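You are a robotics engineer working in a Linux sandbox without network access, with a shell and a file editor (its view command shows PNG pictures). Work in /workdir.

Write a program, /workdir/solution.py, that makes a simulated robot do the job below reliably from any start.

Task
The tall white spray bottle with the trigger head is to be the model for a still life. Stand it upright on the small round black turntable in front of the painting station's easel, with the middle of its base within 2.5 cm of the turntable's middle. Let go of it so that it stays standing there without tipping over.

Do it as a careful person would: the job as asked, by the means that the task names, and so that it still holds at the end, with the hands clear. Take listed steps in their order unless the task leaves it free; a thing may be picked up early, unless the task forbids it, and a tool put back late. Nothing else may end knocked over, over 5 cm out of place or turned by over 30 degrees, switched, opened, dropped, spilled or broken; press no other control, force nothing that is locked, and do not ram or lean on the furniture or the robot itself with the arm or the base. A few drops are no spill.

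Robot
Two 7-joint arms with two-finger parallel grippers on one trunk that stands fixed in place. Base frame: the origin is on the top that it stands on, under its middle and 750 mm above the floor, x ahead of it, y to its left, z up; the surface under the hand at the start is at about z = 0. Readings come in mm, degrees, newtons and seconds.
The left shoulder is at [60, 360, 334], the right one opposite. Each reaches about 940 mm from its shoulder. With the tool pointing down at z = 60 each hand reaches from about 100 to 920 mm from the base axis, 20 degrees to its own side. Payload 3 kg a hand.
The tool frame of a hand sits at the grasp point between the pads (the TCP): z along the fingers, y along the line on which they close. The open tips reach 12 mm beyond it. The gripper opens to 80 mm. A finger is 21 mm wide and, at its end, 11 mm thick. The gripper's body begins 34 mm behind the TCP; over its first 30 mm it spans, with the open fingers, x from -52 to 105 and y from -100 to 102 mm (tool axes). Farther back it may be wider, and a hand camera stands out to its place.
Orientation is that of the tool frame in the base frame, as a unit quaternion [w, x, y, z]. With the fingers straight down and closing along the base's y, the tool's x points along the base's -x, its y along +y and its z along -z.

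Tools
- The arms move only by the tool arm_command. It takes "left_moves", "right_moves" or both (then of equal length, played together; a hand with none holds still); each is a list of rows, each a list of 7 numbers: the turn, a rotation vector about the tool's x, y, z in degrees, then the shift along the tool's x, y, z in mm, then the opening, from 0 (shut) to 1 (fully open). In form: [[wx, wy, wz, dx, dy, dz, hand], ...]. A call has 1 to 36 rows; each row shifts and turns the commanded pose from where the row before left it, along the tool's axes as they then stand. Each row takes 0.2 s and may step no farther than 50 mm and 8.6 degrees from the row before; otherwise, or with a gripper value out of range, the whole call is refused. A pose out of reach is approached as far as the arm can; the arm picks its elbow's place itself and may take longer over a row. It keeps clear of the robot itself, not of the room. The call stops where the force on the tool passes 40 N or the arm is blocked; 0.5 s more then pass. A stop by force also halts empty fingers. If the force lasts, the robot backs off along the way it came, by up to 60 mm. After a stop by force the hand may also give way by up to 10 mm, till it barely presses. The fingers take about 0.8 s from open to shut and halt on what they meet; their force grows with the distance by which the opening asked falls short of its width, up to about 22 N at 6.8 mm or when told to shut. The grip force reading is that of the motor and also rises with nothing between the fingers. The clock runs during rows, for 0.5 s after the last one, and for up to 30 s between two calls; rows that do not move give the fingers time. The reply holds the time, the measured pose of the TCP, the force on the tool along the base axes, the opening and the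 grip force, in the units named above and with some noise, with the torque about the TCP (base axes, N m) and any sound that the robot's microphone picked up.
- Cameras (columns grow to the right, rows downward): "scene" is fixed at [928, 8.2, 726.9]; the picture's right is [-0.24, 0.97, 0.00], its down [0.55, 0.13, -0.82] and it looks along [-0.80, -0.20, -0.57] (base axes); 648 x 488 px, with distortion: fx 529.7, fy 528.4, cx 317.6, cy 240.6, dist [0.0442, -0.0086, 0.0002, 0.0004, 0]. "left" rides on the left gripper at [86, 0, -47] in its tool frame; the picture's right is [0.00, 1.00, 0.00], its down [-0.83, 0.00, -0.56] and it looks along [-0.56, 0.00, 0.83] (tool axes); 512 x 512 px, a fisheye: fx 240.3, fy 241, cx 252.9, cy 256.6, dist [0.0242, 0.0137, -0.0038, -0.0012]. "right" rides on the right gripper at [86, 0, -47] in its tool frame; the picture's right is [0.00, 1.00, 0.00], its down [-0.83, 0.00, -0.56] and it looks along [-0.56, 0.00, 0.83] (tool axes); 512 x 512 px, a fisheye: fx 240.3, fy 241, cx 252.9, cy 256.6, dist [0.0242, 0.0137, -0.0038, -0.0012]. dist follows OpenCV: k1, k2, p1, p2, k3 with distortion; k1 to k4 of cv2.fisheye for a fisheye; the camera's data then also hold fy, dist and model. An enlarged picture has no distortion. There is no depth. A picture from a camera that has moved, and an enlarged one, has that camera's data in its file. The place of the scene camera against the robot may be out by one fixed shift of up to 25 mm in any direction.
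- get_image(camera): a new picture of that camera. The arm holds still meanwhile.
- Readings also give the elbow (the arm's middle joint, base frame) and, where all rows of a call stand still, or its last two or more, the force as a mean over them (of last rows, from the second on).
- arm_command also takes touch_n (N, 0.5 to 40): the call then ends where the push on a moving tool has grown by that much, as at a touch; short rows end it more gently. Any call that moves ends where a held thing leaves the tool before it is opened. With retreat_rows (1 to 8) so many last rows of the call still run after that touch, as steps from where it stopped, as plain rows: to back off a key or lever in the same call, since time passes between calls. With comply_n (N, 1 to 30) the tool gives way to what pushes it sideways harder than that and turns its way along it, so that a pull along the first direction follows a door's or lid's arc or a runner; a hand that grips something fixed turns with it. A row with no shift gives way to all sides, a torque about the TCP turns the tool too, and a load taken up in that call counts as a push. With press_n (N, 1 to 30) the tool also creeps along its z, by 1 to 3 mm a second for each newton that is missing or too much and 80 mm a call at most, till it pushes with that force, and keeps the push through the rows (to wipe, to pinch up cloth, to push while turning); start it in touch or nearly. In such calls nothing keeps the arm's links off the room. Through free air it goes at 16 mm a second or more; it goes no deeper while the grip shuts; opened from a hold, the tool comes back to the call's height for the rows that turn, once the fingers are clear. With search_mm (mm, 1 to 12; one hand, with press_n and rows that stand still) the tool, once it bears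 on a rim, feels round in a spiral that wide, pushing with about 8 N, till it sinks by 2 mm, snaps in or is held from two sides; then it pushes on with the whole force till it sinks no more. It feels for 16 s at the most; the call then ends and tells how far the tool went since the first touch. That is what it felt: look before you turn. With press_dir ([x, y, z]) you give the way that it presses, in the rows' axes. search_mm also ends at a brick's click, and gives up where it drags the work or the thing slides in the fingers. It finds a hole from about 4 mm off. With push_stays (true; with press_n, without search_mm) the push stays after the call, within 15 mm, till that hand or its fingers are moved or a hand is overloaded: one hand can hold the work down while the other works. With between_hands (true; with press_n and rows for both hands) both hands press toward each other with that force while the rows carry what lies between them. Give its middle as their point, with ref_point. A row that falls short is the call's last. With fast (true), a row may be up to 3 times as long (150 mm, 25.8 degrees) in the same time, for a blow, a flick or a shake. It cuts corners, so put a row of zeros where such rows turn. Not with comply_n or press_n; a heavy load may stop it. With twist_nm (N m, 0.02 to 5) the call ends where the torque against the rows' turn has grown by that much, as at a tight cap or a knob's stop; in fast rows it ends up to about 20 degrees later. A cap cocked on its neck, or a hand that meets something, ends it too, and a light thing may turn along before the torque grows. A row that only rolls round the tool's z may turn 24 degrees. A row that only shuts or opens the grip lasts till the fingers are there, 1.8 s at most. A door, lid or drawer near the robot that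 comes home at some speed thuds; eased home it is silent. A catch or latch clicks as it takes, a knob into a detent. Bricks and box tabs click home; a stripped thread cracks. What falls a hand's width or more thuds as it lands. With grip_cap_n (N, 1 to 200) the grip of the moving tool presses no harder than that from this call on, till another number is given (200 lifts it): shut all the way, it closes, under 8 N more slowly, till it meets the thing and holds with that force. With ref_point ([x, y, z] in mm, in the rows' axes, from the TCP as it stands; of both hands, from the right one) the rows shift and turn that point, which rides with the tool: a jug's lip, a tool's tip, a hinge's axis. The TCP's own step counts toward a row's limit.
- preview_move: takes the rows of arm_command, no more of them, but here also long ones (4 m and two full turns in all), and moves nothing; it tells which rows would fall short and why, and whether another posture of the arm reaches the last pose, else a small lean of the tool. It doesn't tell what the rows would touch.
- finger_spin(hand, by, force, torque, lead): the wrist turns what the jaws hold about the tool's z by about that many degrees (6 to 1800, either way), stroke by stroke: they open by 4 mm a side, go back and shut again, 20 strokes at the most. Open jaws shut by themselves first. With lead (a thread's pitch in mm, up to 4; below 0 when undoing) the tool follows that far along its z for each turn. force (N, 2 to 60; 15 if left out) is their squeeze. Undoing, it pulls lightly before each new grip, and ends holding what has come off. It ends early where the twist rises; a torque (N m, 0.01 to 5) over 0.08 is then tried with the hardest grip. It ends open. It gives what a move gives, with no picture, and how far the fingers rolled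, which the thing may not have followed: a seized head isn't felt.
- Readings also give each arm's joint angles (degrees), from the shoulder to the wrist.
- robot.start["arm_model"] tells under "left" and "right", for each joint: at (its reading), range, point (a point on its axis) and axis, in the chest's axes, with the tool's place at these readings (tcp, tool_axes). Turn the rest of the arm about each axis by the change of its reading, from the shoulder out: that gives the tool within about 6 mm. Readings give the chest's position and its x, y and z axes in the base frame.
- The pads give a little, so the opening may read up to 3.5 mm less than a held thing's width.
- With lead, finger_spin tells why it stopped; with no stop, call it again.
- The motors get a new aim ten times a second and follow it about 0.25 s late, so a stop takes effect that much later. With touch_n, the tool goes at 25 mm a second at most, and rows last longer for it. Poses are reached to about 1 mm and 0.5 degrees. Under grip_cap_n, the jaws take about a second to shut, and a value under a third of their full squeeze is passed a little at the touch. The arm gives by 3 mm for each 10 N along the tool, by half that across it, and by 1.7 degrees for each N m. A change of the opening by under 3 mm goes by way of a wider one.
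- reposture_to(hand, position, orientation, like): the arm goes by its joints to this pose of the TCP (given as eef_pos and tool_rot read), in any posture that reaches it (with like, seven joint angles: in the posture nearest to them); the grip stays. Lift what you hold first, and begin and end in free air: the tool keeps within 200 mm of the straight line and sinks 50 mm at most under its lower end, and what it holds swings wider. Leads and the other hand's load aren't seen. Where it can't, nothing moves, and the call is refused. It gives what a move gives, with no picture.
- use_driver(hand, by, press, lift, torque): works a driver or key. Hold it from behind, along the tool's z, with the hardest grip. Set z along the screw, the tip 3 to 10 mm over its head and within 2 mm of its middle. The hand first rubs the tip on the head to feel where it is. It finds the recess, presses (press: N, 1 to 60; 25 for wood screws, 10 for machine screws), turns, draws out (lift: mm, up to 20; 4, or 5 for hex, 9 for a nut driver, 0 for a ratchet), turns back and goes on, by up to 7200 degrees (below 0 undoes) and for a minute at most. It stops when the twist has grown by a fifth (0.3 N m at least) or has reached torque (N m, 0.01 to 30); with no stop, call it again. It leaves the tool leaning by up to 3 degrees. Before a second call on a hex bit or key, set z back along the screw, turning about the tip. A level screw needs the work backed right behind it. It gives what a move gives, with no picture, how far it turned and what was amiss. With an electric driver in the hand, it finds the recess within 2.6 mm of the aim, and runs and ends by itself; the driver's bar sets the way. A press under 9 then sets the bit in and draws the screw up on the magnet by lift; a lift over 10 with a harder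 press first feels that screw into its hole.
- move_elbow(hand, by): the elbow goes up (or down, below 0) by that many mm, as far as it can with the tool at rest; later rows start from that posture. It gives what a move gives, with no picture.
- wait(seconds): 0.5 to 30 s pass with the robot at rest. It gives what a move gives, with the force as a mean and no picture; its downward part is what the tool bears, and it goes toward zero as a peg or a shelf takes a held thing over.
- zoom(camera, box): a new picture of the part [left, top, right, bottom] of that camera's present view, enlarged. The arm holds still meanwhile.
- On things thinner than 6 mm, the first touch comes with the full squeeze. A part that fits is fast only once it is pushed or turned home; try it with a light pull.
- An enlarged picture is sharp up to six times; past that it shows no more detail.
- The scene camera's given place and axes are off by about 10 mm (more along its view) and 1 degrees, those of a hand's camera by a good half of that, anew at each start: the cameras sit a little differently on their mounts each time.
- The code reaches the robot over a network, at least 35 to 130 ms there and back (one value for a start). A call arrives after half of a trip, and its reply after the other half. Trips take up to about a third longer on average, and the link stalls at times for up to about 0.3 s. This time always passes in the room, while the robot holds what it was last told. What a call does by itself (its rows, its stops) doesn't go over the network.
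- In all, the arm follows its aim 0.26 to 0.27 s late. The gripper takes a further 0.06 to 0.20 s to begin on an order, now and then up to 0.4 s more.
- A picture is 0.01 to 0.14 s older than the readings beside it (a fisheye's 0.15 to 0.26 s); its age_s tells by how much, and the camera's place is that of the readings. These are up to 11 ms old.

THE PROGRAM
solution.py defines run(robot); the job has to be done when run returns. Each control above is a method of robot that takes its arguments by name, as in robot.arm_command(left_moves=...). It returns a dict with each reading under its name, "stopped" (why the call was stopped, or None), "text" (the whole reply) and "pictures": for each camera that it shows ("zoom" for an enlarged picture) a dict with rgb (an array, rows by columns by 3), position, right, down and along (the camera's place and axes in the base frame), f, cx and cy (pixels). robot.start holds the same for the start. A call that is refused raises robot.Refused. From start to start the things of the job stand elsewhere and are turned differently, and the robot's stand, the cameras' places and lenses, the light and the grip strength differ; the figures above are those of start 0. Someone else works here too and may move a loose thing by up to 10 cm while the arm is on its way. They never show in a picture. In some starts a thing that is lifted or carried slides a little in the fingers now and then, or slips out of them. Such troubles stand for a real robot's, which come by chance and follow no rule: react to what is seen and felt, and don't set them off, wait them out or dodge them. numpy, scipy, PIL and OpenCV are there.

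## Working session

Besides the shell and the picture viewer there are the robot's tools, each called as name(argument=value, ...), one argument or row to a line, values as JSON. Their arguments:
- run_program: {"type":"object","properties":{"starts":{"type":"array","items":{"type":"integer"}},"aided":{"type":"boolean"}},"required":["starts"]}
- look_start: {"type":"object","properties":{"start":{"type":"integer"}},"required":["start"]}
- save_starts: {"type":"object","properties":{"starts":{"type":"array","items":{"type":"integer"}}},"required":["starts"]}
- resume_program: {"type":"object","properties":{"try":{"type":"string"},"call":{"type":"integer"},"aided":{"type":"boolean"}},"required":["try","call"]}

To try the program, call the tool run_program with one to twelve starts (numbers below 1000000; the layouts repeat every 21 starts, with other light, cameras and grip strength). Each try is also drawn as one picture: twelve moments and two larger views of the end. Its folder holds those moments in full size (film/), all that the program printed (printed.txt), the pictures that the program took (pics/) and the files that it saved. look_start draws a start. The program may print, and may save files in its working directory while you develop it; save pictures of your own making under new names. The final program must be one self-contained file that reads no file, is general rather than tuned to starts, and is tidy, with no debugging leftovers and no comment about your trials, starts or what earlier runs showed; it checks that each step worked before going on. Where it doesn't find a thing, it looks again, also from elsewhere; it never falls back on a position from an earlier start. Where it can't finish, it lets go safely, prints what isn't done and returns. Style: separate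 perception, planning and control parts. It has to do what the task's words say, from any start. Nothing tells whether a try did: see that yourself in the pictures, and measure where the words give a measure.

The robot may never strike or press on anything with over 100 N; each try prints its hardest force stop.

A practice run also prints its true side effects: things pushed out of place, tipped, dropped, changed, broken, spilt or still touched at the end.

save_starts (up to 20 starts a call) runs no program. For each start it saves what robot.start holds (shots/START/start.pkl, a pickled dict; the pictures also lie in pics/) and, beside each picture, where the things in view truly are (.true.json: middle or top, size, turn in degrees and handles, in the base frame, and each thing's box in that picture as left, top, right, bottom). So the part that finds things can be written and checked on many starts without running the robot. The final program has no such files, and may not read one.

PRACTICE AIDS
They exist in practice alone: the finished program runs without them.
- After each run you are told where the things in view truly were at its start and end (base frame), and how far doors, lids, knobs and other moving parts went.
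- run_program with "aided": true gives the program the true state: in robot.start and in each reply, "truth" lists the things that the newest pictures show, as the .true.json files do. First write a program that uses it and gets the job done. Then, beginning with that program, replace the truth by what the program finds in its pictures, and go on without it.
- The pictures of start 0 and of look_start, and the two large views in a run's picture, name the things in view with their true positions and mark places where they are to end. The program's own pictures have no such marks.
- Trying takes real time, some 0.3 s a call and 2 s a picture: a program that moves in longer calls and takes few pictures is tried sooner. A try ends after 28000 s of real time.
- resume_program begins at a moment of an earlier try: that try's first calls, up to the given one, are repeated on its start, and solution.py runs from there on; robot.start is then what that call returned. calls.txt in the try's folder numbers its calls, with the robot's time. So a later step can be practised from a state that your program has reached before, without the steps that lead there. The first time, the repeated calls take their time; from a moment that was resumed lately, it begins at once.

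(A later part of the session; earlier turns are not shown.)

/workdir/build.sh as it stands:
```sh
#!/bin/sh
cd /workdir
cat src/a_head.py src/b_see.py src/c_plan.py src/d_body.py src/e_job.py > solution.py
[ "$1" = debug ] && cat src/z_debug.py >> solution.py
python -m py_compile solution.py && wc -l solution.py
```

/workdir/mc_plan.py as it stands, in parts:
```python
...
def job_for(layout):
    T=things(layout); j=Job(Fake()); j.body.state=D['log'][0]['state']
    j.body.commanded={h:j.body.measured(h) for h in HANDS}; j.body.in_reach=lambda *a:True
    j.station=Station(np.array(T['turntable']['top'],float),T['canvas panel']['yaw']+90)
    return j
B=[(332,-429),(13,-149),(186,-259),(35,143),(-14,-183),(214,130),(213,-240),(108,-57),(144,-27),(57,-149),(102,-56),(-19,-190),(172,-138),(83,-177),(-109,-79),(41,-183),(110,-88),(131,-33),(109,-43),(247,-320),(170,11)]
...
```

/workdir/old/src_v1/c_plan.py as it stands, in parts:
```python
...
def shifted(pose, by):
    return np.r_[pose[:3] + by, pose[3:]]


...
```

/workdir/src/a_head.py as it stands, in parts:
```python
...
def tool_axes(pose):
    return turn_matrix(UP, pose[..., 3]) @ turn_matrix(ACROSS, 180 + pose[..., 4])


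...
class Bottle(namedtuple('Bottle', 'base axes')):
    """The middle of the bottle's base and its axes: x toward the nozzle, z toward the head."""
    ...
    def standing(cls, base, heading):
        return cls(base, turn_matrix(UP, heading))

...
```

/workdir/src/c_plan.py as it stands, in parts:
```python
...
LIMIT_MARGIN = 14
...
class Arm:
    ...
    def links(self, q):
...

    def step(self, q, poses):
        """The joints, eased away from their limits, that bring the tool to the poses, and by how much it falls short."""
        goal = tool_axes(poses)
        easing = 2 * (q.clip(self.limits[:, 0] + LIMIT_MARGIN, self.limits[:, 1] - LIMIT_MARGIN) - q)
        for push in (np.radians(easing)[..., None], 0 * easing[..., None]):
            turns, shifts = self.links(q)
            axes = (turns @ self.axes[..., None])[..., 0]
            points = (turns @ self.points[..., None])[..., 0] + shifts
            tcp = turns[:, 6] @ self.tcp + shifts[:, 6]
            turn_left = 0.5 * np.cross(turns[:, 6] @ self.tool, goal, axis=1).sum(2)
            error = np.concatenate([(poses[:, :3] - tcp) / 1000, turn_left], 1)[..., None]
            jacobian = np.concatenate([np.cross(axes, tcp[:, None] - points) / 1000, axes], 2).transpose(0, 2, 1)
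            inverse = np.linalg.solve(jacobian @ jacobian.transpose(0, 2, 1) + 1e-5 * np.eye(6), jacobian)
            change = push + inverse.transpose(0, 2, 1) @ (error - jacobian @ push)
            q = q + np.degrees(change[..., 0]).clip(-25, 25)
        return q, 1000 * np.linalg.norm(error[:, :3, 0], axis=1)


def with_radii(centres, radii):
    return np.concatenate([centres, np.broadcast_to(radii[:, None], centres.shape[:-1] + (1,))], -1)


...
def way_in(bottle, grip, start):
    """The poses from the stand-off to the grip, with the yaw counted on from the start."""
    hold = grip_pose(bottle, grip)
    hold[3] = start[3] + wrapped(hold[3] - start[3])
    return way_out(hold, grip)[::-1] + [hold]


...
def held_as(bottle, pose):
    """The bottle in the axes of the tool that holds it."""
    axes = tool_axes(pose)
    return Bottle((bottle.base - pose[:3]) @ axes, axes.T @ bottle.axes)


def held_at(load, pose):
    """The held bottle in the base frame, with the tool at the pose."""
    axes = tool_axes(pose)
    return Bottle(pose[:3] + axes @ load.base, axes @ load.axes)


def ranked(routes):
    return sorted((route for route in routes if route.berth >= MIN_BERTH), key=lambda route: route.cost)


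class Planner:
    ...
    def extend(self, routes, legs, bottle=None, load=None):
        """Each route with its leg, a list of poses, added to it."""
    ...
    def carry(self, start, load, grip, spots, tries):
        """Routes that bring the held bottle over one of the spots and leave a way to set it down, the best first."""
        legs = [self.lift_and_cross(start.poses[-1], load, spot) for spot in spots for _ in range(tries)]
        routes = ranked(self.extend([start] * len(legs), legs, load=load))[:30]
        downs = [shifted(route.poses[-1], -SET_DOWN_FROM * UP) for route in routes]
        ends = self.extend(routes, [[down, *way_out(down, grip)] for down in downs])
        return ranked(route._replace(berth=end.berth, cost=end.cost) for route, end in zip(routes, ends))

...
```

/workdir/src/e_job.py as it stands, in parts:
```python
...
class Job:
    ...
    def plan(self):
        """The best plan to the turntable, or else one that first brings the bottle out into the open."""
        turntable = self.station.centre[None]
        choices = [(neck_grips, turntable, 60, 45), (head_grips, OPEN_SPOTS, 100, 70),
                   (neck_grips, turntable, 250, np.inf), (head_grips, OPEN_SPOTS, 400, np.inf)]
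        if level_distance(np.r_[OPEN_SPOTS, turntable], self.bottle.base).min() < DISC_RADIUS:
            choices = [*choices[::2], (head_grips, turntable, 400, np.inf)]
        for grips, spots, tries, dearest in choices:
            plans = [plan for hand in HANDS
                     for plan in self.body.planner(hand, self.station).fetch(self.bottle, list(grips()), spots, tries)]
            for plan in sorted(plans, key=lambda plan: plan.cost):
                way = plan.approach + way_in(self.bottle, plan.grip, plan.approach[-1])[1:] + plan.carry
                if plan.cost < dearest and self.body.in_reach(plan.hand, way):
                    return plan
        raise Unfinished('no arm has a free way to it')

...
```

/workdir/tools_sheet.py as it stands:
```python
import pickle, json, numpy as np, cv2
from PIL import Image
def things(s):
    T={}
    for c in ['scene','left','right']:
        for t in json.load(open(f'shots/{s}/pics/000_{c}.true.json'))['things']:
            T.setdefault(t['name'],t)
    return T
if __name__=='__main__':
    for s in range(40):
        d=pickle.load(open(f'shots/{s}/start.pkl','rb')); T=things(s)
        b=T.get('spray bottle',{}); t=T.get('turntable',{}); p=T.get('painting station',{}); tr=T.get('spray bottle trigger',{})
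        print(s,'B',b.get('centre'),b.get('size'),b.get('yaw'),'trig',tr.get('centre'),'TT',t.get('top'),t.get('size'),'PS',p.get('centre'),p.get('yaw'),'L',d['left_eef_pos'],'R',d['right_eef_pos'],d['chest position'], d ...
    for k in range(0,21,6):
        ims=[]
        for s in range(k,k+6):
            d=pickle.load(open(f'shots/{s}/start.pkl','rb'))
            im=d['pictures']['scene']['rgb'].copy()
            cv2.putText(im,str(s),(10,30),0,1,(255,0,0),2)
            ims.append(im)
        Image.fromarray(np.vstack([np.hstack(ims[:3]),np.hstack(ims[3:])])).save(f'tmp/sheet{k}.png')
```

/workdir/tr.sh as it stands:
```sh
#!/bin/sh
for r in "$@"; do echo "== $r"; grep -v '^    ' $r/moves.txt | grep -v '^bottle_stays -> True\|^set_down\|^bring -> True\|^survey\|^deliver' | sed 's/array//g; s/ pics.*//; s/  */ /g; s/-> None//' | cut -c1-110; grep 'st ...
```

```bash
cd /workdir && python - <<'EOF'
p='src/c_plan.py'; s=open(p).read()
old=s[s.index("    def step(self, q, poses):"):s.index("def with_radii")]
new='''    def step(self, q, poses):
        """Nearby joints, eased away from their limits, that bring the tool to the poses; and how far it falls short."""
        goal = tool_axes(poses)
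        easing = 2 * np.radians(q.clip(self.limits[:, 0] + LIMIT_MARGIN, self.limits[:, 1] - LIMIT_MARGIN) - q)
        for push in (easing, np.zeros_like(easing)):
            turns, shifts = self.links(q)
            axes = (turns @ self.axes[..., None])[..., 0]
            points = (turns @ self.points[..., None])[..., 0] + shifts
            tcp = turns[:, 6] @ self.tcp + shifts[:, 6]
            turn_left = 0.5 * np.cross(turns[:, 6] @ self.tool, goal, axis=1).sum(2)
            error = np.concatenate([(poses[:, :3] - tcp) / 1000, turn_left], 1)
            jacobian = np.concatenate([np.cross(axes, tcp[:, None] - points) / 1000, axes], 2)
            gram = jacobian.transpose(0, 2, 1) @ jacobian + 1e-5 * np.eye(6)
            after_push = error - (push[:, None] @ jacobian)[:, 0]
            change = push + (jacobian @ np.linalg.solve(gram, after_push[..., None]))[..., 0]
            q = q + np.degrees(change).clip(-25, 25)
        return q, 1000 * np.linalg.norm(error[:, :3], axis=1)


'''
s=s.replace(old,new)
s=s.replace('''def ranked(routes):''','''def regrip_cost(bottle):
    """A cost for standing the bottle with no flank to the front, from where a hand best gets at its neck."""
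    return 12 * bottle.axes[0, 0] ** 2


def ranked(routes):''')
old=s[s.index("        routes = ranked(self.extend([start] * len(legs), legs, load=load))[:30]"):s.index("        downs = [shifted(route")]
new='''        routes = self.extend([start] * len(legs), legs, load=load)
        if grip.part == 'head':
            routes = [route._replace(cost=route.cost + regrip_cost(held_at(load, route.poses[-1]))) for route in routes]
        routes = ranked(routes)[:30]
'''
s=s.replace(old,new)
open(p,'w').write(s)
EOF
cat > mc_plan1.py <<'EOF'
exec(open('mc_plan.py').read().split("if __name__")[0])
for seed,layout in enumerate(map(int,sys.argv[2:])):
    j=job_for(layout); j.body.random=np.random.default_rng(int(sys.argv[1])*100+seed)
    j.bottle=Bottle.standing(np.r_[B[layout],0.]+np.r_[j.body.random.normal(0,2,2)+[0,-3.5],0],(90 if layout else 135)+j.body.random.normal(0,2)); t=time.time()
    try:
        p=j.plan(); hold=way_in(j.bottle,p.grip,p.approach[-1])[-1]; end=held_at(held_as(j.bottle,hold),p.carry[-1])
        r=f'{p.hand} {p.grip.part} {p.grip.turn} {p.grip.tilt} cost {p.cost:.0f} rise {max(q[2] for q in p.carry)-p.grip.point[2]:.0f} end {end.base[:2].round()} {end.heading:.0f}'
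    except Unfinished: r='FAIL'
    print(layout,j.bottle.base[:2].round(),round(j.bottle.heading),r,round(time.time()-t),flush=True)
EOF
export OMP_NUM_THREADS=1 OPENBLAS_NUM_THREADS=1; (timeout 560 python mc_plan1.py 1 14 14 14 14 14 14 > tmp/a.txt 2>&1 &) ; timeout 560 python mc_plan1.py 2 11 11 11 11 4 4 4 1 1 15 15 13 13 9 9; sleep 10; cat tmp/a.txt
```

```text
11 [ -18. -194.] 89 right head 180 -24 cost 25 rise 40 end [ 170. -130.] 81 11
11 [ -15. -195.] 86 right head 180 -24 cost 25 rise 37 end [ 170. -130.] 92 11
11 [ -15. -195.] 88 right head 180 -24 cost 26 rise 35 end [ 170. -130.] 88 12
11 [ -20. -194.] 92 right head 180 -24 cost 24 rise 35 end [ 170. -130.] 95 11
4 [ -12. -186.] 94 right head 180 -24 cost 22 rise 35 end [ 170. -130.] 86 11
4 [ -15. -183.] 94 right head 180 -24 cost 21 rise 37 end [ 170. -130.] 88 11
4 [ -13. -187.] 93 right head 180 -24 cost 22 rise 35 end [ 170. -130.] 80 11
1 [  14. -156.] 90 right head 0 24 cost 17 rise 38 end [ 170. -130.] 88 13
1 [  12. -156.] 87 right head 0 24 cost 18 rise 35 end [ 170. -130.] 75 14
15 [  40. -187.] 87 right head 180 -24 cost 22 rise 43 end [ 170. -130.] 84 12
15 [  39. -188.] 91 right head 180 -24 cost 23 rise 35 end [ 170. -130.] 83 12
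13 [  81. -181.] 88 left neck 83 -84 cost 42 rise 111 end [436. 168.] 162 5
13 [  82. -183.] 92 right neck -97 90 cost 31 rise 113 end [436. 168.] 2 7
9 [  57. -154.] 90 right neck -97 90 cost 26 rise 114 end [436.  18.] 8 7
9 [  61. -152.] 92 right neck -97 90 cost 21 rise 146 end [436.  18.] 6 6
14 [-111.  -82.] 92 right head 0 -15 cost 64 rise 37 end [ 170. -130.] -54 58
14 [-111.  -87.] 91 right head 0 -15 cost 64 rise 39 end [ 170. -130.] -50 12
14 [-108.  -78.] 92 right head 0 -15 cost 68 rise 83 end [ 170. -130.] -173 12
14 [-107.  -85.] 91 right head 0 -15 cost 63 rise 63 end [ 170. -130.] -124 57
14 [-108.  -81.] 89 right head 0 -15 cost 47 rise 73 end [ 170. -130.] -55 12
14 [-109.  -80.] 94 right head 0 -15 cost 63 rise 65 end [ 170. -130.] -56 11
```

```bash
cd /workdir && sed -i 's/for grips, spots, tries, dearest in choices:/for grips, spots, tries, dearest in 2 * choices:/' src/e_job.py && grep -l 'bottle_stays -> False' runs/*/moves.txt; echo; ls runs/034_start137; head -c 1500 runs/034_start137/calls.txt; ls -d runs/* | wc -l
```

```text
runs/014_start44/moves.txt
runs/026_start12/moves.txt
runs/026_start13/moves.txt
runs/026_start16/moves.txt
runs/026_start17/moves.txt
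runs/026_start19/moves.txt
runs/026_start20/moves.txt
runs/026_start5/moves.txt

calls.txt
film
film.png
log.pkl
moves.txt
pics
printed.txt
solution.py
1 2.2 s arm_command
2 4.4 s arm_command
3 4.8 s preview_move
4 7.0 s arm_command
5 9.3 s arm_command
6 10.3 s arm_command
7 10.8 s preview_move
8 13.4 s arm_command
9 15.9 s arm_command
10 16.9 s arm_command
11 17.0 s get_image
12 17.1 s get_image
13 18.1 s preview_move
14 20.7 s arm_command
15 23.4 s arm_command
16 24.8 s arm_command
17 24.9 s get_image
18 25.4 s preview_move
19 26.6 s arm_command
20 29.6 s arm_command
21 32.2 s arm_command
22 33.4 s arm_command
23 33.4 s get_image
24 34.0 s preview_move
25 34.9 s arm_command
26 36.9 s arm_command
27 38.9 s arm_command
28 39.9 s arm_command
29 40.4 s preview_move
30 43.6 s arm_command
31 46.6 s arm_command
32 47.8 s arm_command
33 47.8 s get_image
34 48.4 s preview_move
35 50.0 s arm_command
36 53.1 s arm_command
37 55.5 s arm_command
38 57.3 s arm_command
39 57.3 s get_image
40 58.3 s preview_move
41 59.9 s arm_command
42 62.3 s arm_command
43 64.7 s arm_command
44 67.7 s arm_command
45 69.3 s arm_command
46 89.0 s preview_move
47 91.4 s arm_command
48 93.8 s arm_command
49 95.6 s arm_command
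50 97.3 s arm_command
51 99.1 s arm_command
52 99.2 s get_image
53 99.3 s get_image
54 101.0 s arm_command
55 101.0 s get_image
56 101.2 s get_image
57 102.9 s arm_command
58 103.0 s get_image
59 103.1 s get_image
60 104.5 s arm_command
61 104.6 s get_image
62 104.7 s get_image
63 106.2 s arm_command
64 106.2 s get_image
65 106.4 s get_image
66 107.8 s arm_command
67 107.9 s get_image
68 108.0 s get_image
69 109.5 s arm_command
70 109.106
```

```bash
cd /workdir && ./tr.sh runs/014_start44; for r in runs/*/; do [ -f $r/moves.txt ] && python - $r <<'EOF'
import re,sys
t=open(sys.argv[1]+'moves.txt').read()
n=t.count('take -> False')
if n and '026' not in sys.argv[1]: print(sys.argv[1],n)
EOF
done
```

```text
== runs/014_start44
locate_bottle  B[ 185.9 -257.7 0. ] 85 [72. 96. 94.]
plan -> right neck turn -105 tilt 90 cost 25 B[ 185.9 -257.7 0. ] 85 
bottle_stays -> False B[ 185.9 -257.7 0. ] 85 [61.]
take -> False B[ 185.9 -257.7 0. ] 85 
withdraw  B[ 185.9 -257.7 0. ] 85 
locate_bottle  B[ 186.8 -261.6 0. ] 91 [97. 93.]
plan -> right neck turn -105 tilt 90 cost 24 B[ 186.8 -261.6 0. ] 91 
take -> True B[ 183.5 -259. 0. ] 90 
withdraw  B[438.8 169.5 66. ] -5 
locate_bottle  B[433.9 171.1 66. ] -3 [92. 88.]
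runs/014_start44/ 1
runs/032_start114/ 6
runs/032_start116/ 1
runs/032_start118/ 1
runs/032_start120/ 1
```

```bash
cd /workdir && ./build.sh && awk 'length>120{print FILENAME": "FNR}' solution.py; grep -n -i 'debug\|trial\|start [0-9]\|open(' solution.py; python -m pyflakes solution.py 2>/dev/null; cp solution.py tmp/final_035.py; md5sum solution.py
```

```text
1097 solution.py
c6ca4be72864e62fed273dd69b21752c  solution.py
```

run_program(
  starts=[210,211,212,213,214,215,216,217,218,219,220],
)

```text
start 210: the program ran to its end; ended at 161 s after 120 calls; force stops 0; side effects: none; picture: runs/035_start210/film.png
truly, at the start (base frame, mm): spray bottle middle [332.0, -429.0, 135.0], turned -45.0 degrees; turntable top [225.0, 109.0, 65.0], turned -45.0 degrees; spray bottle trigger middle [306.0, -404.0, 225.0], turned to -0.0 degrees (shut 0.0, open 20.0); black selector knob middle [518.0, 181.0, 320.0], turned to 160.0 degrees (shut 0.0, open 280.0); mode switch middle [495.0, 165.0, 162.0], turned to 22.0 degrees (shut -22.0, open 22.0); canvas panel middle [393.0, 211.0, 220.0], turned -60.0 degrees; white jog knob middle [481.0, 163.0, 118.0], turned to -0.0 degrees (shut -90.0, open 90.0); red start button middle [511.0, 172.0, 111.0], slid to -0.0 (shut 0.0, open 3.0); rinse glass middle [324.0, -63.0, 29.0], turned -60.0 degrees; paint brush middle [533.0, 0.0, 3.0], turned 63.0 degrees; painting station middle [354.0, 132.0, 182.0], turned -60.0 degrees
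truly, at the end (base frame, mm): spray bottle middle [225.0, 110.0, 200.0], turned -130.0 degrees; turntable top [225.0, 109.0, 65.0], turned -45.0 degrees; spray bottle trigger middle [249.0, 138.0, 290.0], turned to -0.0 degrees (shut 0.0, open 20.0); canvas panel middle [393.0, 211.0, 220.0], turned -60.0 degrees
truly, parts that move: spray bottle trigger turns from 0 (shut) to 20 (open) degrees: -0 at the start, -0 to -0 on the way, -0 at the end; black selector knob turns from 0 (shut) to 280 (open) degrees: 160 at the start, 160 to 160 on the way, 160 at the end; mode switch turns from -22 (shut) to 22 (open) degrees: 22 at the start, 22 to 22 on the way, 22 at the end; white jog knob turns from -90 (shut) to 90 (open) degrees: -0 at the start, -0 to -0 on the way, 0 at the end; red start button slides from 0 (shut) to 3 (open) mm: -0 at the start, -0 to -0 on the way, -0 at the end; black turntable turns from 0 (shut) to 360 (open) degrees: -0 at the start, -0.1 to 0.1 on the way, -0 at the end
Done: the spray bottle stands in the middle of the turntable.

start 211: the program ran to its end; ended at 262 s after 199 calls; force stops 0; side effects: none; picture: runs/035_start211/film.png
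truly, at the start (base frame, mm): spray bottle middle [13.0, -149.0, 135.0], turned -90.0 degrees; turntable top [436.0, -82.0, 65.0], turned -90.0 degrees; canvas panel middle [627.0, -129.0, 220.0], turned -105.0 degrees; black selector knob middle [694.0, -239.0, 320.0], turned to 160.0 degrees (shut 0.0, open 280.0); painting station middle [544.0, -158.0, 182.0], turned -105.0 degrees; white jog knob middle [655.0, -225.0, 118.0], turned to -0.0 degrees (shut -90.0, open 90.0); rinse glass middle [385.0, -274.0, 29.0], turned -105.0 degrees; red start button middle [682.0, -240.0, 111.0], slid to -0.0 (shut 0.0, open 3.0); black turntable middle [436.0, -82.0, 63.0], turned to -0.0 degrees (shut 0.0, open 360.0); paint brush middle [577.0, -377.0, 3.0], turned 18.0 degrees; spray bottle trigger middle [13.0, -113.0, 225.0], turned to -0.0 degrees (shut 0.0, open 20.0)
truly, at the end (base frame, mm): spray bottle middle [437.0, -83.0, 200.0], turned -176.0 degrees; turntable top [436.0, -82.0, 65.0], turned -89.0 degrees; spray bottle trigger middle [474.0, -80.0, 290.0], turned to -0.0 degrees (shut 0.0, open 20.0)
truly, parts that move: black selector knob turns from 0 (shut) to 280 (open) degrees: 160 at the start, 160 to 160 on the way, 160 at the end; white jog knob turns from -90 (shut) to 90 (open) degrees: -0 at the start, -0 to -0 on the way, -0 at the end; red start button slides from 0 (shut) to 3 (open) mm: -0 at the start, -0 to -0 on the way, -0 at the end; black turntable turns from 0 (shut) to 360 (open) degrees: -0 at the start, -0 to 1.6 on the way, 1.3 at the end; spray bottle trigger turns from 0 (shut) to 20 (open) degrees: -0 at the start, -0 to -0 on the way, -0 at the end
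Done: the spray bottle stands in the middle of the turntable.

start 212: the program ran to its end; ended at 173 s after 125 calls; force stops 0; side effects: none; picture: runs/035_start212/film.png
truly, at the start (base frame, mm): spray bottle middle [186.0, -259.0, 135.0], turned -90.0 degrees; turntable top [436.0, 168.0, 65.0], turned -90.0 degrees; canvas panel middle [627.0, 121.0, 220.0], turned -105.0 degrees; black selector knob middle [694.0, 11.0, 320.0], turned to 160.0 degrees (shut 0.0, open 280.0); painting station middle [544.0, 92.0, 182.0], turned -105.0 degrees; black turntable middle [436.0, 168.0, 63.0], turned to -0.0 degrees (shut 0.0, open 360.0); white jog knob middle [655.0, 25.0, 118.0], turned to -0.0 degrees (shut -90.0, open 90.0); red start button middle [682.0, 10.0, 111.0], slid to -0.0 (shut 0.0, open 3.0); spray bottle trigger middle [186.0, -223.0, 225.0], turned to -0.0 degrees (shut 0.0, open 20.0); paint brush middle [577.0, -127.0, 3.0], turned 18.0 degrees; rinse glass middle [385.0, -24.0, 29.0], turned -105.0 degrees; mixing cup middle [600.0, -550.0, 26.0], turned -90.0 degrees; blue lid middle [745.0, -550.0, 59.0], turned -102.0 degrees; flat brush middle [320.0, -535.0, 4.0], turned -2.0 degrees
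truly, at the end (base frame, mm): spray bottle middle [439.0, 170.0, 200.0], turned -172.0 degrees; turntable top [436.0, 168.0, 65.0], turned -89.0 degrees; spray bottle trigger middle [476.0, 175.0, 290.0], turned to -0.0 degrees (shut 0.0, open 20.0)
truly, parts that move: black selector knob turns from 0 (shut) to 280 (open) degrees: 160 at the start, 160 to 160 on the way, 160 at the end; black turntable turns from 0 (shut) to 360 (open) degrees: -0 at the start, -0.1 to 0.7 on the way, 0.7 at the end; white jog knob turns from -90 (shut) to 90 (open) degrees: -0 at the start, -0 to -0 on the way, -0 at the end; red start button slides from 0 (shut) to 3 (open) mm: -0 at the start, -0 to -0 on the way, -0 at the end; spray bottle trigger turns from 0 (shut) to 20 (open) degrees: -0 at the start, -0 to -0 on the way, -0 at the end
Done: the spray bottle stands in the middle of the turntable.

start 213: the program ran to its end; ended at 179 s after 118 calls; force stops 0; side effects: none; picture: runs/035_start213/film.png
truly, at the start (base frame, mm): spray bottle middle [35.0, 143.0, 135.0], turned -90.0 degrees; turntable top [436.0, 218.0, 65.0], turned -90.0 degrees; black selector knob middle [694.0, 61.0, 320.0], turned to 160.0 degrees (shut 0.0, open 280.0); canvas panel middle [627.0, 171.0, 220.0], turned -105.0 degrees; red start button middle [682.0, 60.0, 111.0], slid to -0.0 (shut 0.0, open 3.0); painting station middle [544.0, 142.0, 182.0], turned -105.0 degrees; black turntable middle [436.0, 218.0, 63.0], turned to -0.0 degrees (shut 0.0, open 360.0); paint brush middle [577.0, -77.0, 3.0], turned 18.0 degrees; rinse glass middle [385.0, 26.0, 29.0], turned -105.0 degrees
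truly, at the end (base frame, mm): spray bottle middle [433.0, 220.0, 200.0], turned -2.0 degrees; turntable top [436.0, 218.0, 65.0], turned -89.0 degrees; spray bottle trigger middle [396.0, 222.0, 290.0], turned to -0.0 degrees (shut 0.0, open 20.0)
truly, parts that move: black selector knob turns from 0 (shut) to 280 (open) degrees: 160 at the start, 160 to 160 on the way, 160 at the end; red start button slides from 0 (shut) to 3 (open) mm: -0 at the start, -0 to -0 on the way, -0 at the end; black turntable turns from 0 (shut) to 360 (open) degrees: -0 at the start, -0 to 1 on the way, 1 at the end; spray bottle trigger turns from 0 (shut) to 20 (open) degrees: -0 at the start, -0 to -0 on the way, -0 at the end
Done: the spray bottle stands in the middle of the turntable.

start 214: the program ran to its end; ended at 234 s after 163 calls; force stops 0; side effects: none; picture: runs/035_start214/film.png
truly, at the start (base frame, mm): spray bottle middle [-14.0, -183.0, 135.0], turned -90.0 degrees; turntable top [436.0, 168.0, 65.0], turned -90.0 degrees; canvas panel middle [627.0, 121.0, 220.0], turned -105.0 degrees; painting station middle [544.0, 92.0, 182.0], turned -105.0 degrees; black turntable middle [436.0, 168.0, 63.0], turned to -0.0 degrees (shut 0.0, open 360.0); paint brush middle [577.0, -127.0, 3.0], turned 18.0 degrees; rinse glass middle [385.0, -24.0, 29.0], turned -105.0 degrees
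truly, at the end (base frame, mm): spray bottle middle [433.0, 171.0, 200.0], turned -18.0 degrees; turntable top [436.0, 168.0, 65.0], turned -90.0 degrees; spray bottle trigger middle [398.0, 182.0, 290.0], turned to -0.0 degrees (shut 0.0, open 20.0)
truly, parts that move: black turntable turns from 0 (shut) to 360 (open) degrees: -0 at the start, -0 to 0.4 on the way, 0.4 at the end; spray bottle trigger turns from 0 (shut) to 20 (open) degrees: -0 at the start, -0 to -0 on the way, -0 at the end
Done: the spray bottle stands in the middle of the turntable.

start 215: the program ran to its end; ended at 183 s after 120 calls; force stops 0; side effects: none; picture: runs/035_start215/film.png
truly, at the start (base frame, mm): spray bottle middle [214.0, 131.0, 135.0], turned -90.0 degrees; turntable top [436.0, 168.0, 65.0], turned -90.0 degrees; black selector knob middle [694.0, 11.0, 320.0], turned to 160.0 degrees (shut 0.0, open 280.0); canvas panel middle [627.0, 121.0, 220.0], turned -105.0 degrees; red start button middle [682.0, 10.0, 111.0], slid to -0.0 (shut 0.0, open 3.0); spray bottle trigger middle [214.0, 167.0, 225.0], turned to -0.0 degrees (shut 0.0, open 20.0); painting station middle [544.0, 92.0, 182.0], turned -105.0 degrees; black turntable middle [436.0, 168.0, 63.0], turned to -0.0 degrees (shut 0.0, open 360.0); paint brush middle [577.0, -127.0, 3.0], turned 18.0 degrees
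truly, at the end (base frame, mm): spray bottle middle [437.0, 172.0, 200.0], turned -151.0 degrees; turntable top [436.0, 168.0, 65.0], turned -89.0 degrees; spray bottle trigger middle [469.0, 189.0, 290.0], turned to -0.0 degrees (shut 0.0, open 20.0)
truly, parts that move: black selector knob turns from 0 (shut) to 280 (open) degrees: 160 at the start, 160 to 160 on the way, 160 at the end; red start button slides from 0 (shut) to 3 (open) mm: -0 at the start, -0 to -0 on the way, -0 at the end; spray bottle trigger turns from 0 (shut) to 20 (open) degrees: -0 at the start, -0 to -0 on the way, -0 at the end; black turntable turns from 0 (shut) to 360 (open) degrees: -0 at the start, -0 to 0.9 on the way, 0.9 at the end
Done: the spray bottle stands in the middle of the turntable.

start 216: the program ran to its end; ended at 164 s after 125 calls; force stops 0; side effects: none; picture: runs/035_start216/film.png
truly, at the start (base frame, mm): spray bottle middle [213.0, -240.0, 135.0], turned -90.0 degrees; turntable top [436.0, 118.0, 65.0], turned -90.0 degrees; canvas panel middle [627.0, 71.0, 220.0], turned -105.0 degrees; black selector knob middle [694.0, -39.0, 320.0], turned to 160.0 degrees (shut 0.0, open 280.0); painting station middle [544.0, 42.0, 182.0], turned -105.0 degrees; white jog knob middle [655.0, -25.0, 118.0], turned to -0.0 degrees (shut -90.0, open 90.0); black turntable middle [436.0, 118.0, 63.0], turned to -0.0 degrees (shut 0.0, open 360.0); red start button middle [682.0, -40.0, 111.0], slid to -0.0 (shut 0.0, open 3.0); spray bottle trigger middle [213.0, -203.0, 225.0], turned to -0.0 degrees (shut 0.0, open 20.0); rinse glass middle [385.0, -74.0, 29.0], turned -105.0 degrees; paint brush middle [577.0, -177.0, 3.0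], turned 18.0 degrees
truly, at the end (base frame, mm): spray bottle middle [439.0, 114.0, 200.0], turned -174.0 degrees; turntable top [436.0, 118.0, 65.0], turned -90.0 degrees; spray bottle trigger middle [475.0, 118.0, 290.0], turned to -0.0 degrees (shut 0.0, open 20.0)
truly, parts that move: black selector knob turns from 0 (shut) to 280 (open) degrees: 160 at the start, 160 to 160 on the way, 160 at the end; white jog knob turns from -90 (shut) to 90 (open) degrees: -0 at the start, -0 to -0 on the way, -0 at the end; black turntable turns from 0 (shut) to 360 (open) degrees: -0 at the start, -0.1 to 0.3 on the way, 0.3 at the end; red start button slides from 0 (shut) to 3 (open) mm: -0 at the start, -0 to -0 on the way, -0 at the end; spray bottle trigger turns from 0 (shut) to 20 (open) degrees: -0 at the start, -0 to -0 on the way, -0 at the end
Done: the spray bottle stands in the middle of the turntable.

start 217: the program ran to its end; ended at 173 s after 107 calls; force stops 0; side effects: none; picture: runs/035_start217/film.png
truly, at the start (base frame, mm): spray bottle middle [108.0, -58.0, 135.0], turned -90.0 degrees; turntable top [436.0, 168.0, 65.0], turned -90.0 degrees; black selector knob middle [694.0, 11.0, 320.0], turned to 160.0 degrees (shut 0.0, open 280.0); canvas panel middle [627.0, 121.0, 220.0], turned -105.0 degrees; white jog knob middle [655.0, 25.0, 118.0], turned to -0.0 degrees (shut -90.0, open 90.0); red start button middle [682.0, 10.0, 111.0], slid to -0.0 (shut 0.0, open 3.0); painting station middle [544.0, 92.0, 182.0], turned -105.0 degrees; paint brush middle [577.0, -127.0, 3.0], turned 18.0 degrees; rinse glass middle [385.0, -24.0, 29.0], turned -105.0 degrees; black turntable middle [436.0,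 168.0, 63.0], turned to -0.0 degrees (shut 0.0, open 360.0)
truly, at the end (base frame, mm): spray bottle middle [432.0, 171.0, 200.0], turned 8.0 degrees; turntable top [436.0, 168.0, 65.0], turned -90.0 degrees; spray bottle trigger middle [396.0, 166.0, 290.0], turned to -0.0 degrees (shut 0.0, open 20.0)
truly, parts that move: black selector knob turns from 0 (shut) to 280 (open) degrees: 160 at the start, 160 to 160 on the way, 160 at the end; white jog knob turns from -90 (shut) to 90 (open) degrees: -0 at the start, -0 to -0 on the way, -0 at the end; red start button slides from 0 (shut) to 3 (open) mm: -0 at the start, -0 to -0 on the way, -0 at the end; black turntable turns from 0 (shut) to 360 (open) degrees: -0 at the start, -0 to 0.3 on the way, 0.3 at the end; spray bottle trigger turns from 0 (shut) to 20 (open) degrees: -0 at the start, -0 to -0 on the way, -0 at the end
Done: the spray bottle stands in the middle of the turntable.

start 218: the program ran to its end; ended at 167 s after 108 calls; force stops 0; side effects: none; picture: runs/035_start218/film.png
truly, at the start (base frame, mm): spray bottle middle [144.0, -27.0, 135.0], turned -90.0 degrees; turntable top [436.0, 118.0, 65.0], turned -90.0 degrees; black selector knob middle [694.0, -39.0, 320.0], turned to 160.0 degrees (shut 0.0, open 280.0); canvas panel middle [627.0, 71.0, 220.0], turned -105.0 degrees; white jog knob middle [655.0, -25.0, 118.0], turned to -0.0 degrees (shut -90.0, open 90.0); red start button middle [682.0, -40.0, 111.0], slid to -0.0 (shut 0.0, open 3.0); painting station middle [544.0, 42.0, 182.0], turned -105.0 degrees; black turntable middle [436.0, 118.0, 63.0], turned to -0.0 degrees (shut 0.0, open 360.0); paint brush middle [577.0, -177.0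, 3.0], turned 18.0 degrees; rinse glass middle [385.0, -74.0, 29.0], turned -105.0 degrees; spray bottle trigger middle [144.0, 10.0, 225.0], turned to -0.0 degrees (shut 0.0, open 20.0)
truly, at the end (base frame, mm): spray bottle middle [436.0, 117.0, 200.0], turned -178.0 degrees; turntable top [436.0, 118.0, 65.0], turned -89.0 degrees; spray bottle trigger middle [473.0, 118.0, 290.0], turned to -0.0 degrees (shut 0.0, open 20.0)
truly, parts that move: black selector knob turns from 0 (shut) to 280 (open) degrees: 160 at the start, 160 to 160 on the way, 160 at the end; white jog knob turns from -90 (shut) to 90 (open) degrees: -0 at the start, -0 to -0 on the way, -0 at the end; red start button slides from 0 (shut) to 3 (open) mm: -0 at the start, -0 to -0 on the way, -0 at the end; black turntable turns from 0 (shut) to 360 (open) degrees: -0 at the start, -0 to 0.7 on the way, 0.7 at the end; spray bottle trigger turns from 0 (shut) to 20 (open) degrees: -0 at the start, -0 to -0 on the way, -0 at the end
Done: the spray bottle stands in the middle of the turntable.

start 219: the program ran to its end; ended at 164 s after 114 calls; force stops 0; side effects: none; picture: runs/035_start219/film.png
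truly, at the start (base frame, mm): spray bottle middle [57.0, -149.0, 135.0], turned -90.0 degrees; turntable top [436.0, 18.0, 65.0], turned -90.0 degrees; canvas panel middle [627.0, -29.0, 220.0], turned -105.0 degrees; black selector knob middle [694.0, -139.0, 320.0], turned to 160.0 degrees (shut 0.0, open 280.0); black turntable middle [436.0, 18.0, 63.0], turned to -0.0 degrees (shut 0.0, open 360.0); painting station middle [544.0, -58.0, 182.0], turned -105.0 degrees; white jog knob middle [655.0, -125.0, 118.0], turned to -0.0 degrees (shut -90.0, open 90.0); red start button middle [682.0, -140.0, 111.0], slid to -0.0 (shut 0.0, open 3.0)
truly, at the end (base frame, mm): spray bottle middle [440.0, 18.0, 200.0], turned 167.0 degrees; turntable top [436.0, 18.0, 65.0], turned -89.0 degrees
truly, parts that move: black selector knob turns from 0 (shut) to 280 (open) degrees: 160 at the start, 160 to 160 on the way, 160 at the end; black turntable turns from 0 (shut) to 360 (open) degrees: -0 at the start, -0 to 0.8 on the way, 0.7 at the end; white jog knob turns from -90 (shut) to 90 (open) degrees: -0 at the start, -0 to -0 on the way, -0 at the end; red start button slides from 0 (shut) to 3 (open) mm: -0 at the start, -0 to -0 on the way, -0 at the end; spray bottle trigger turns from 0 (shut) to 20 (open) degrees: -0 at the start, -0 to -0 on the way, -0 at the end
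Done: the spray bottle stands in the middle of the turntable.

start 220: the program ran to its end; ended at 165 s after 109 calls; force stops 0; side effects: none; picture: runs/035_start220/film.png
truly, at the start (base frame, mm): spray bottle middle [102.0, -57.0, 135.0], turned -90.0 degrees; turntable top [436.0, 18.0, 65.0], turned -90.0 degrees; black selector knob middle [694.0, -139.0, 320.0], turned to 160.0 degrees (shut 0.0, open 280.0); canvas panel middle [627.0, -29.0, 220.0], turned -105.0 degrees; white jog knob middle [655.0, -125.0, 118.0], turned to -0.0 degrees (shut -90.0, open 90.0); red start button middle [682.0, -140.0, 111.0], slid to -0.0 (shut 0.0, open 3.0); painting station middle [544.0, -58.0, 182.0], turned -105.0 degrees; paint brush middle [577.0, -277.0, 3.0], turned 18.0 degrees; rinse glass middle [385.0, -174.0, 29.0], turned -105.0 degrees; black turntable middle [436.0, 18.0, 63.0], turned to -0.0 degrees (shut 0.0, open 360.0)
truly, at the end (base frame, mm): spray bottle middle [434.0, 16.0, 200.0], turned 8.0 degrees; turntable top [436.0, 18.0, 65.0], turned -90.0 degrees; spray bottle trigger middle [398.0, 11.0, 290.0], turned to -0.0 degrees (shut 0.0, open 20.0)
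truly, parts that move: black selector knob turns from 0 (shut) to 280 (open) degrees: 160 at the start, 160 to 160 on the way, 160 at the end; white jog knob turns from -90 (shut) to 90 (open) degrees: -0 at the start, -0 to -0 on the way, 0 at the end; red start button slides from 0 (shut) to 3 (open) mm: -0 at the start, -0 to -0 on the way, -0 at the end; black turntable turns from 0 (shut) to 360 (open) degrees: -0 at the start, -0 to 0.3 on the way, 0.2 at the end; spray bottle trigger turns from 0 (shut) to 20 (open) degrees: -0 at the start, -0 to -0 on the way, -0 at the end
Done: the spray bottle stands in the middle of the turntable.
```

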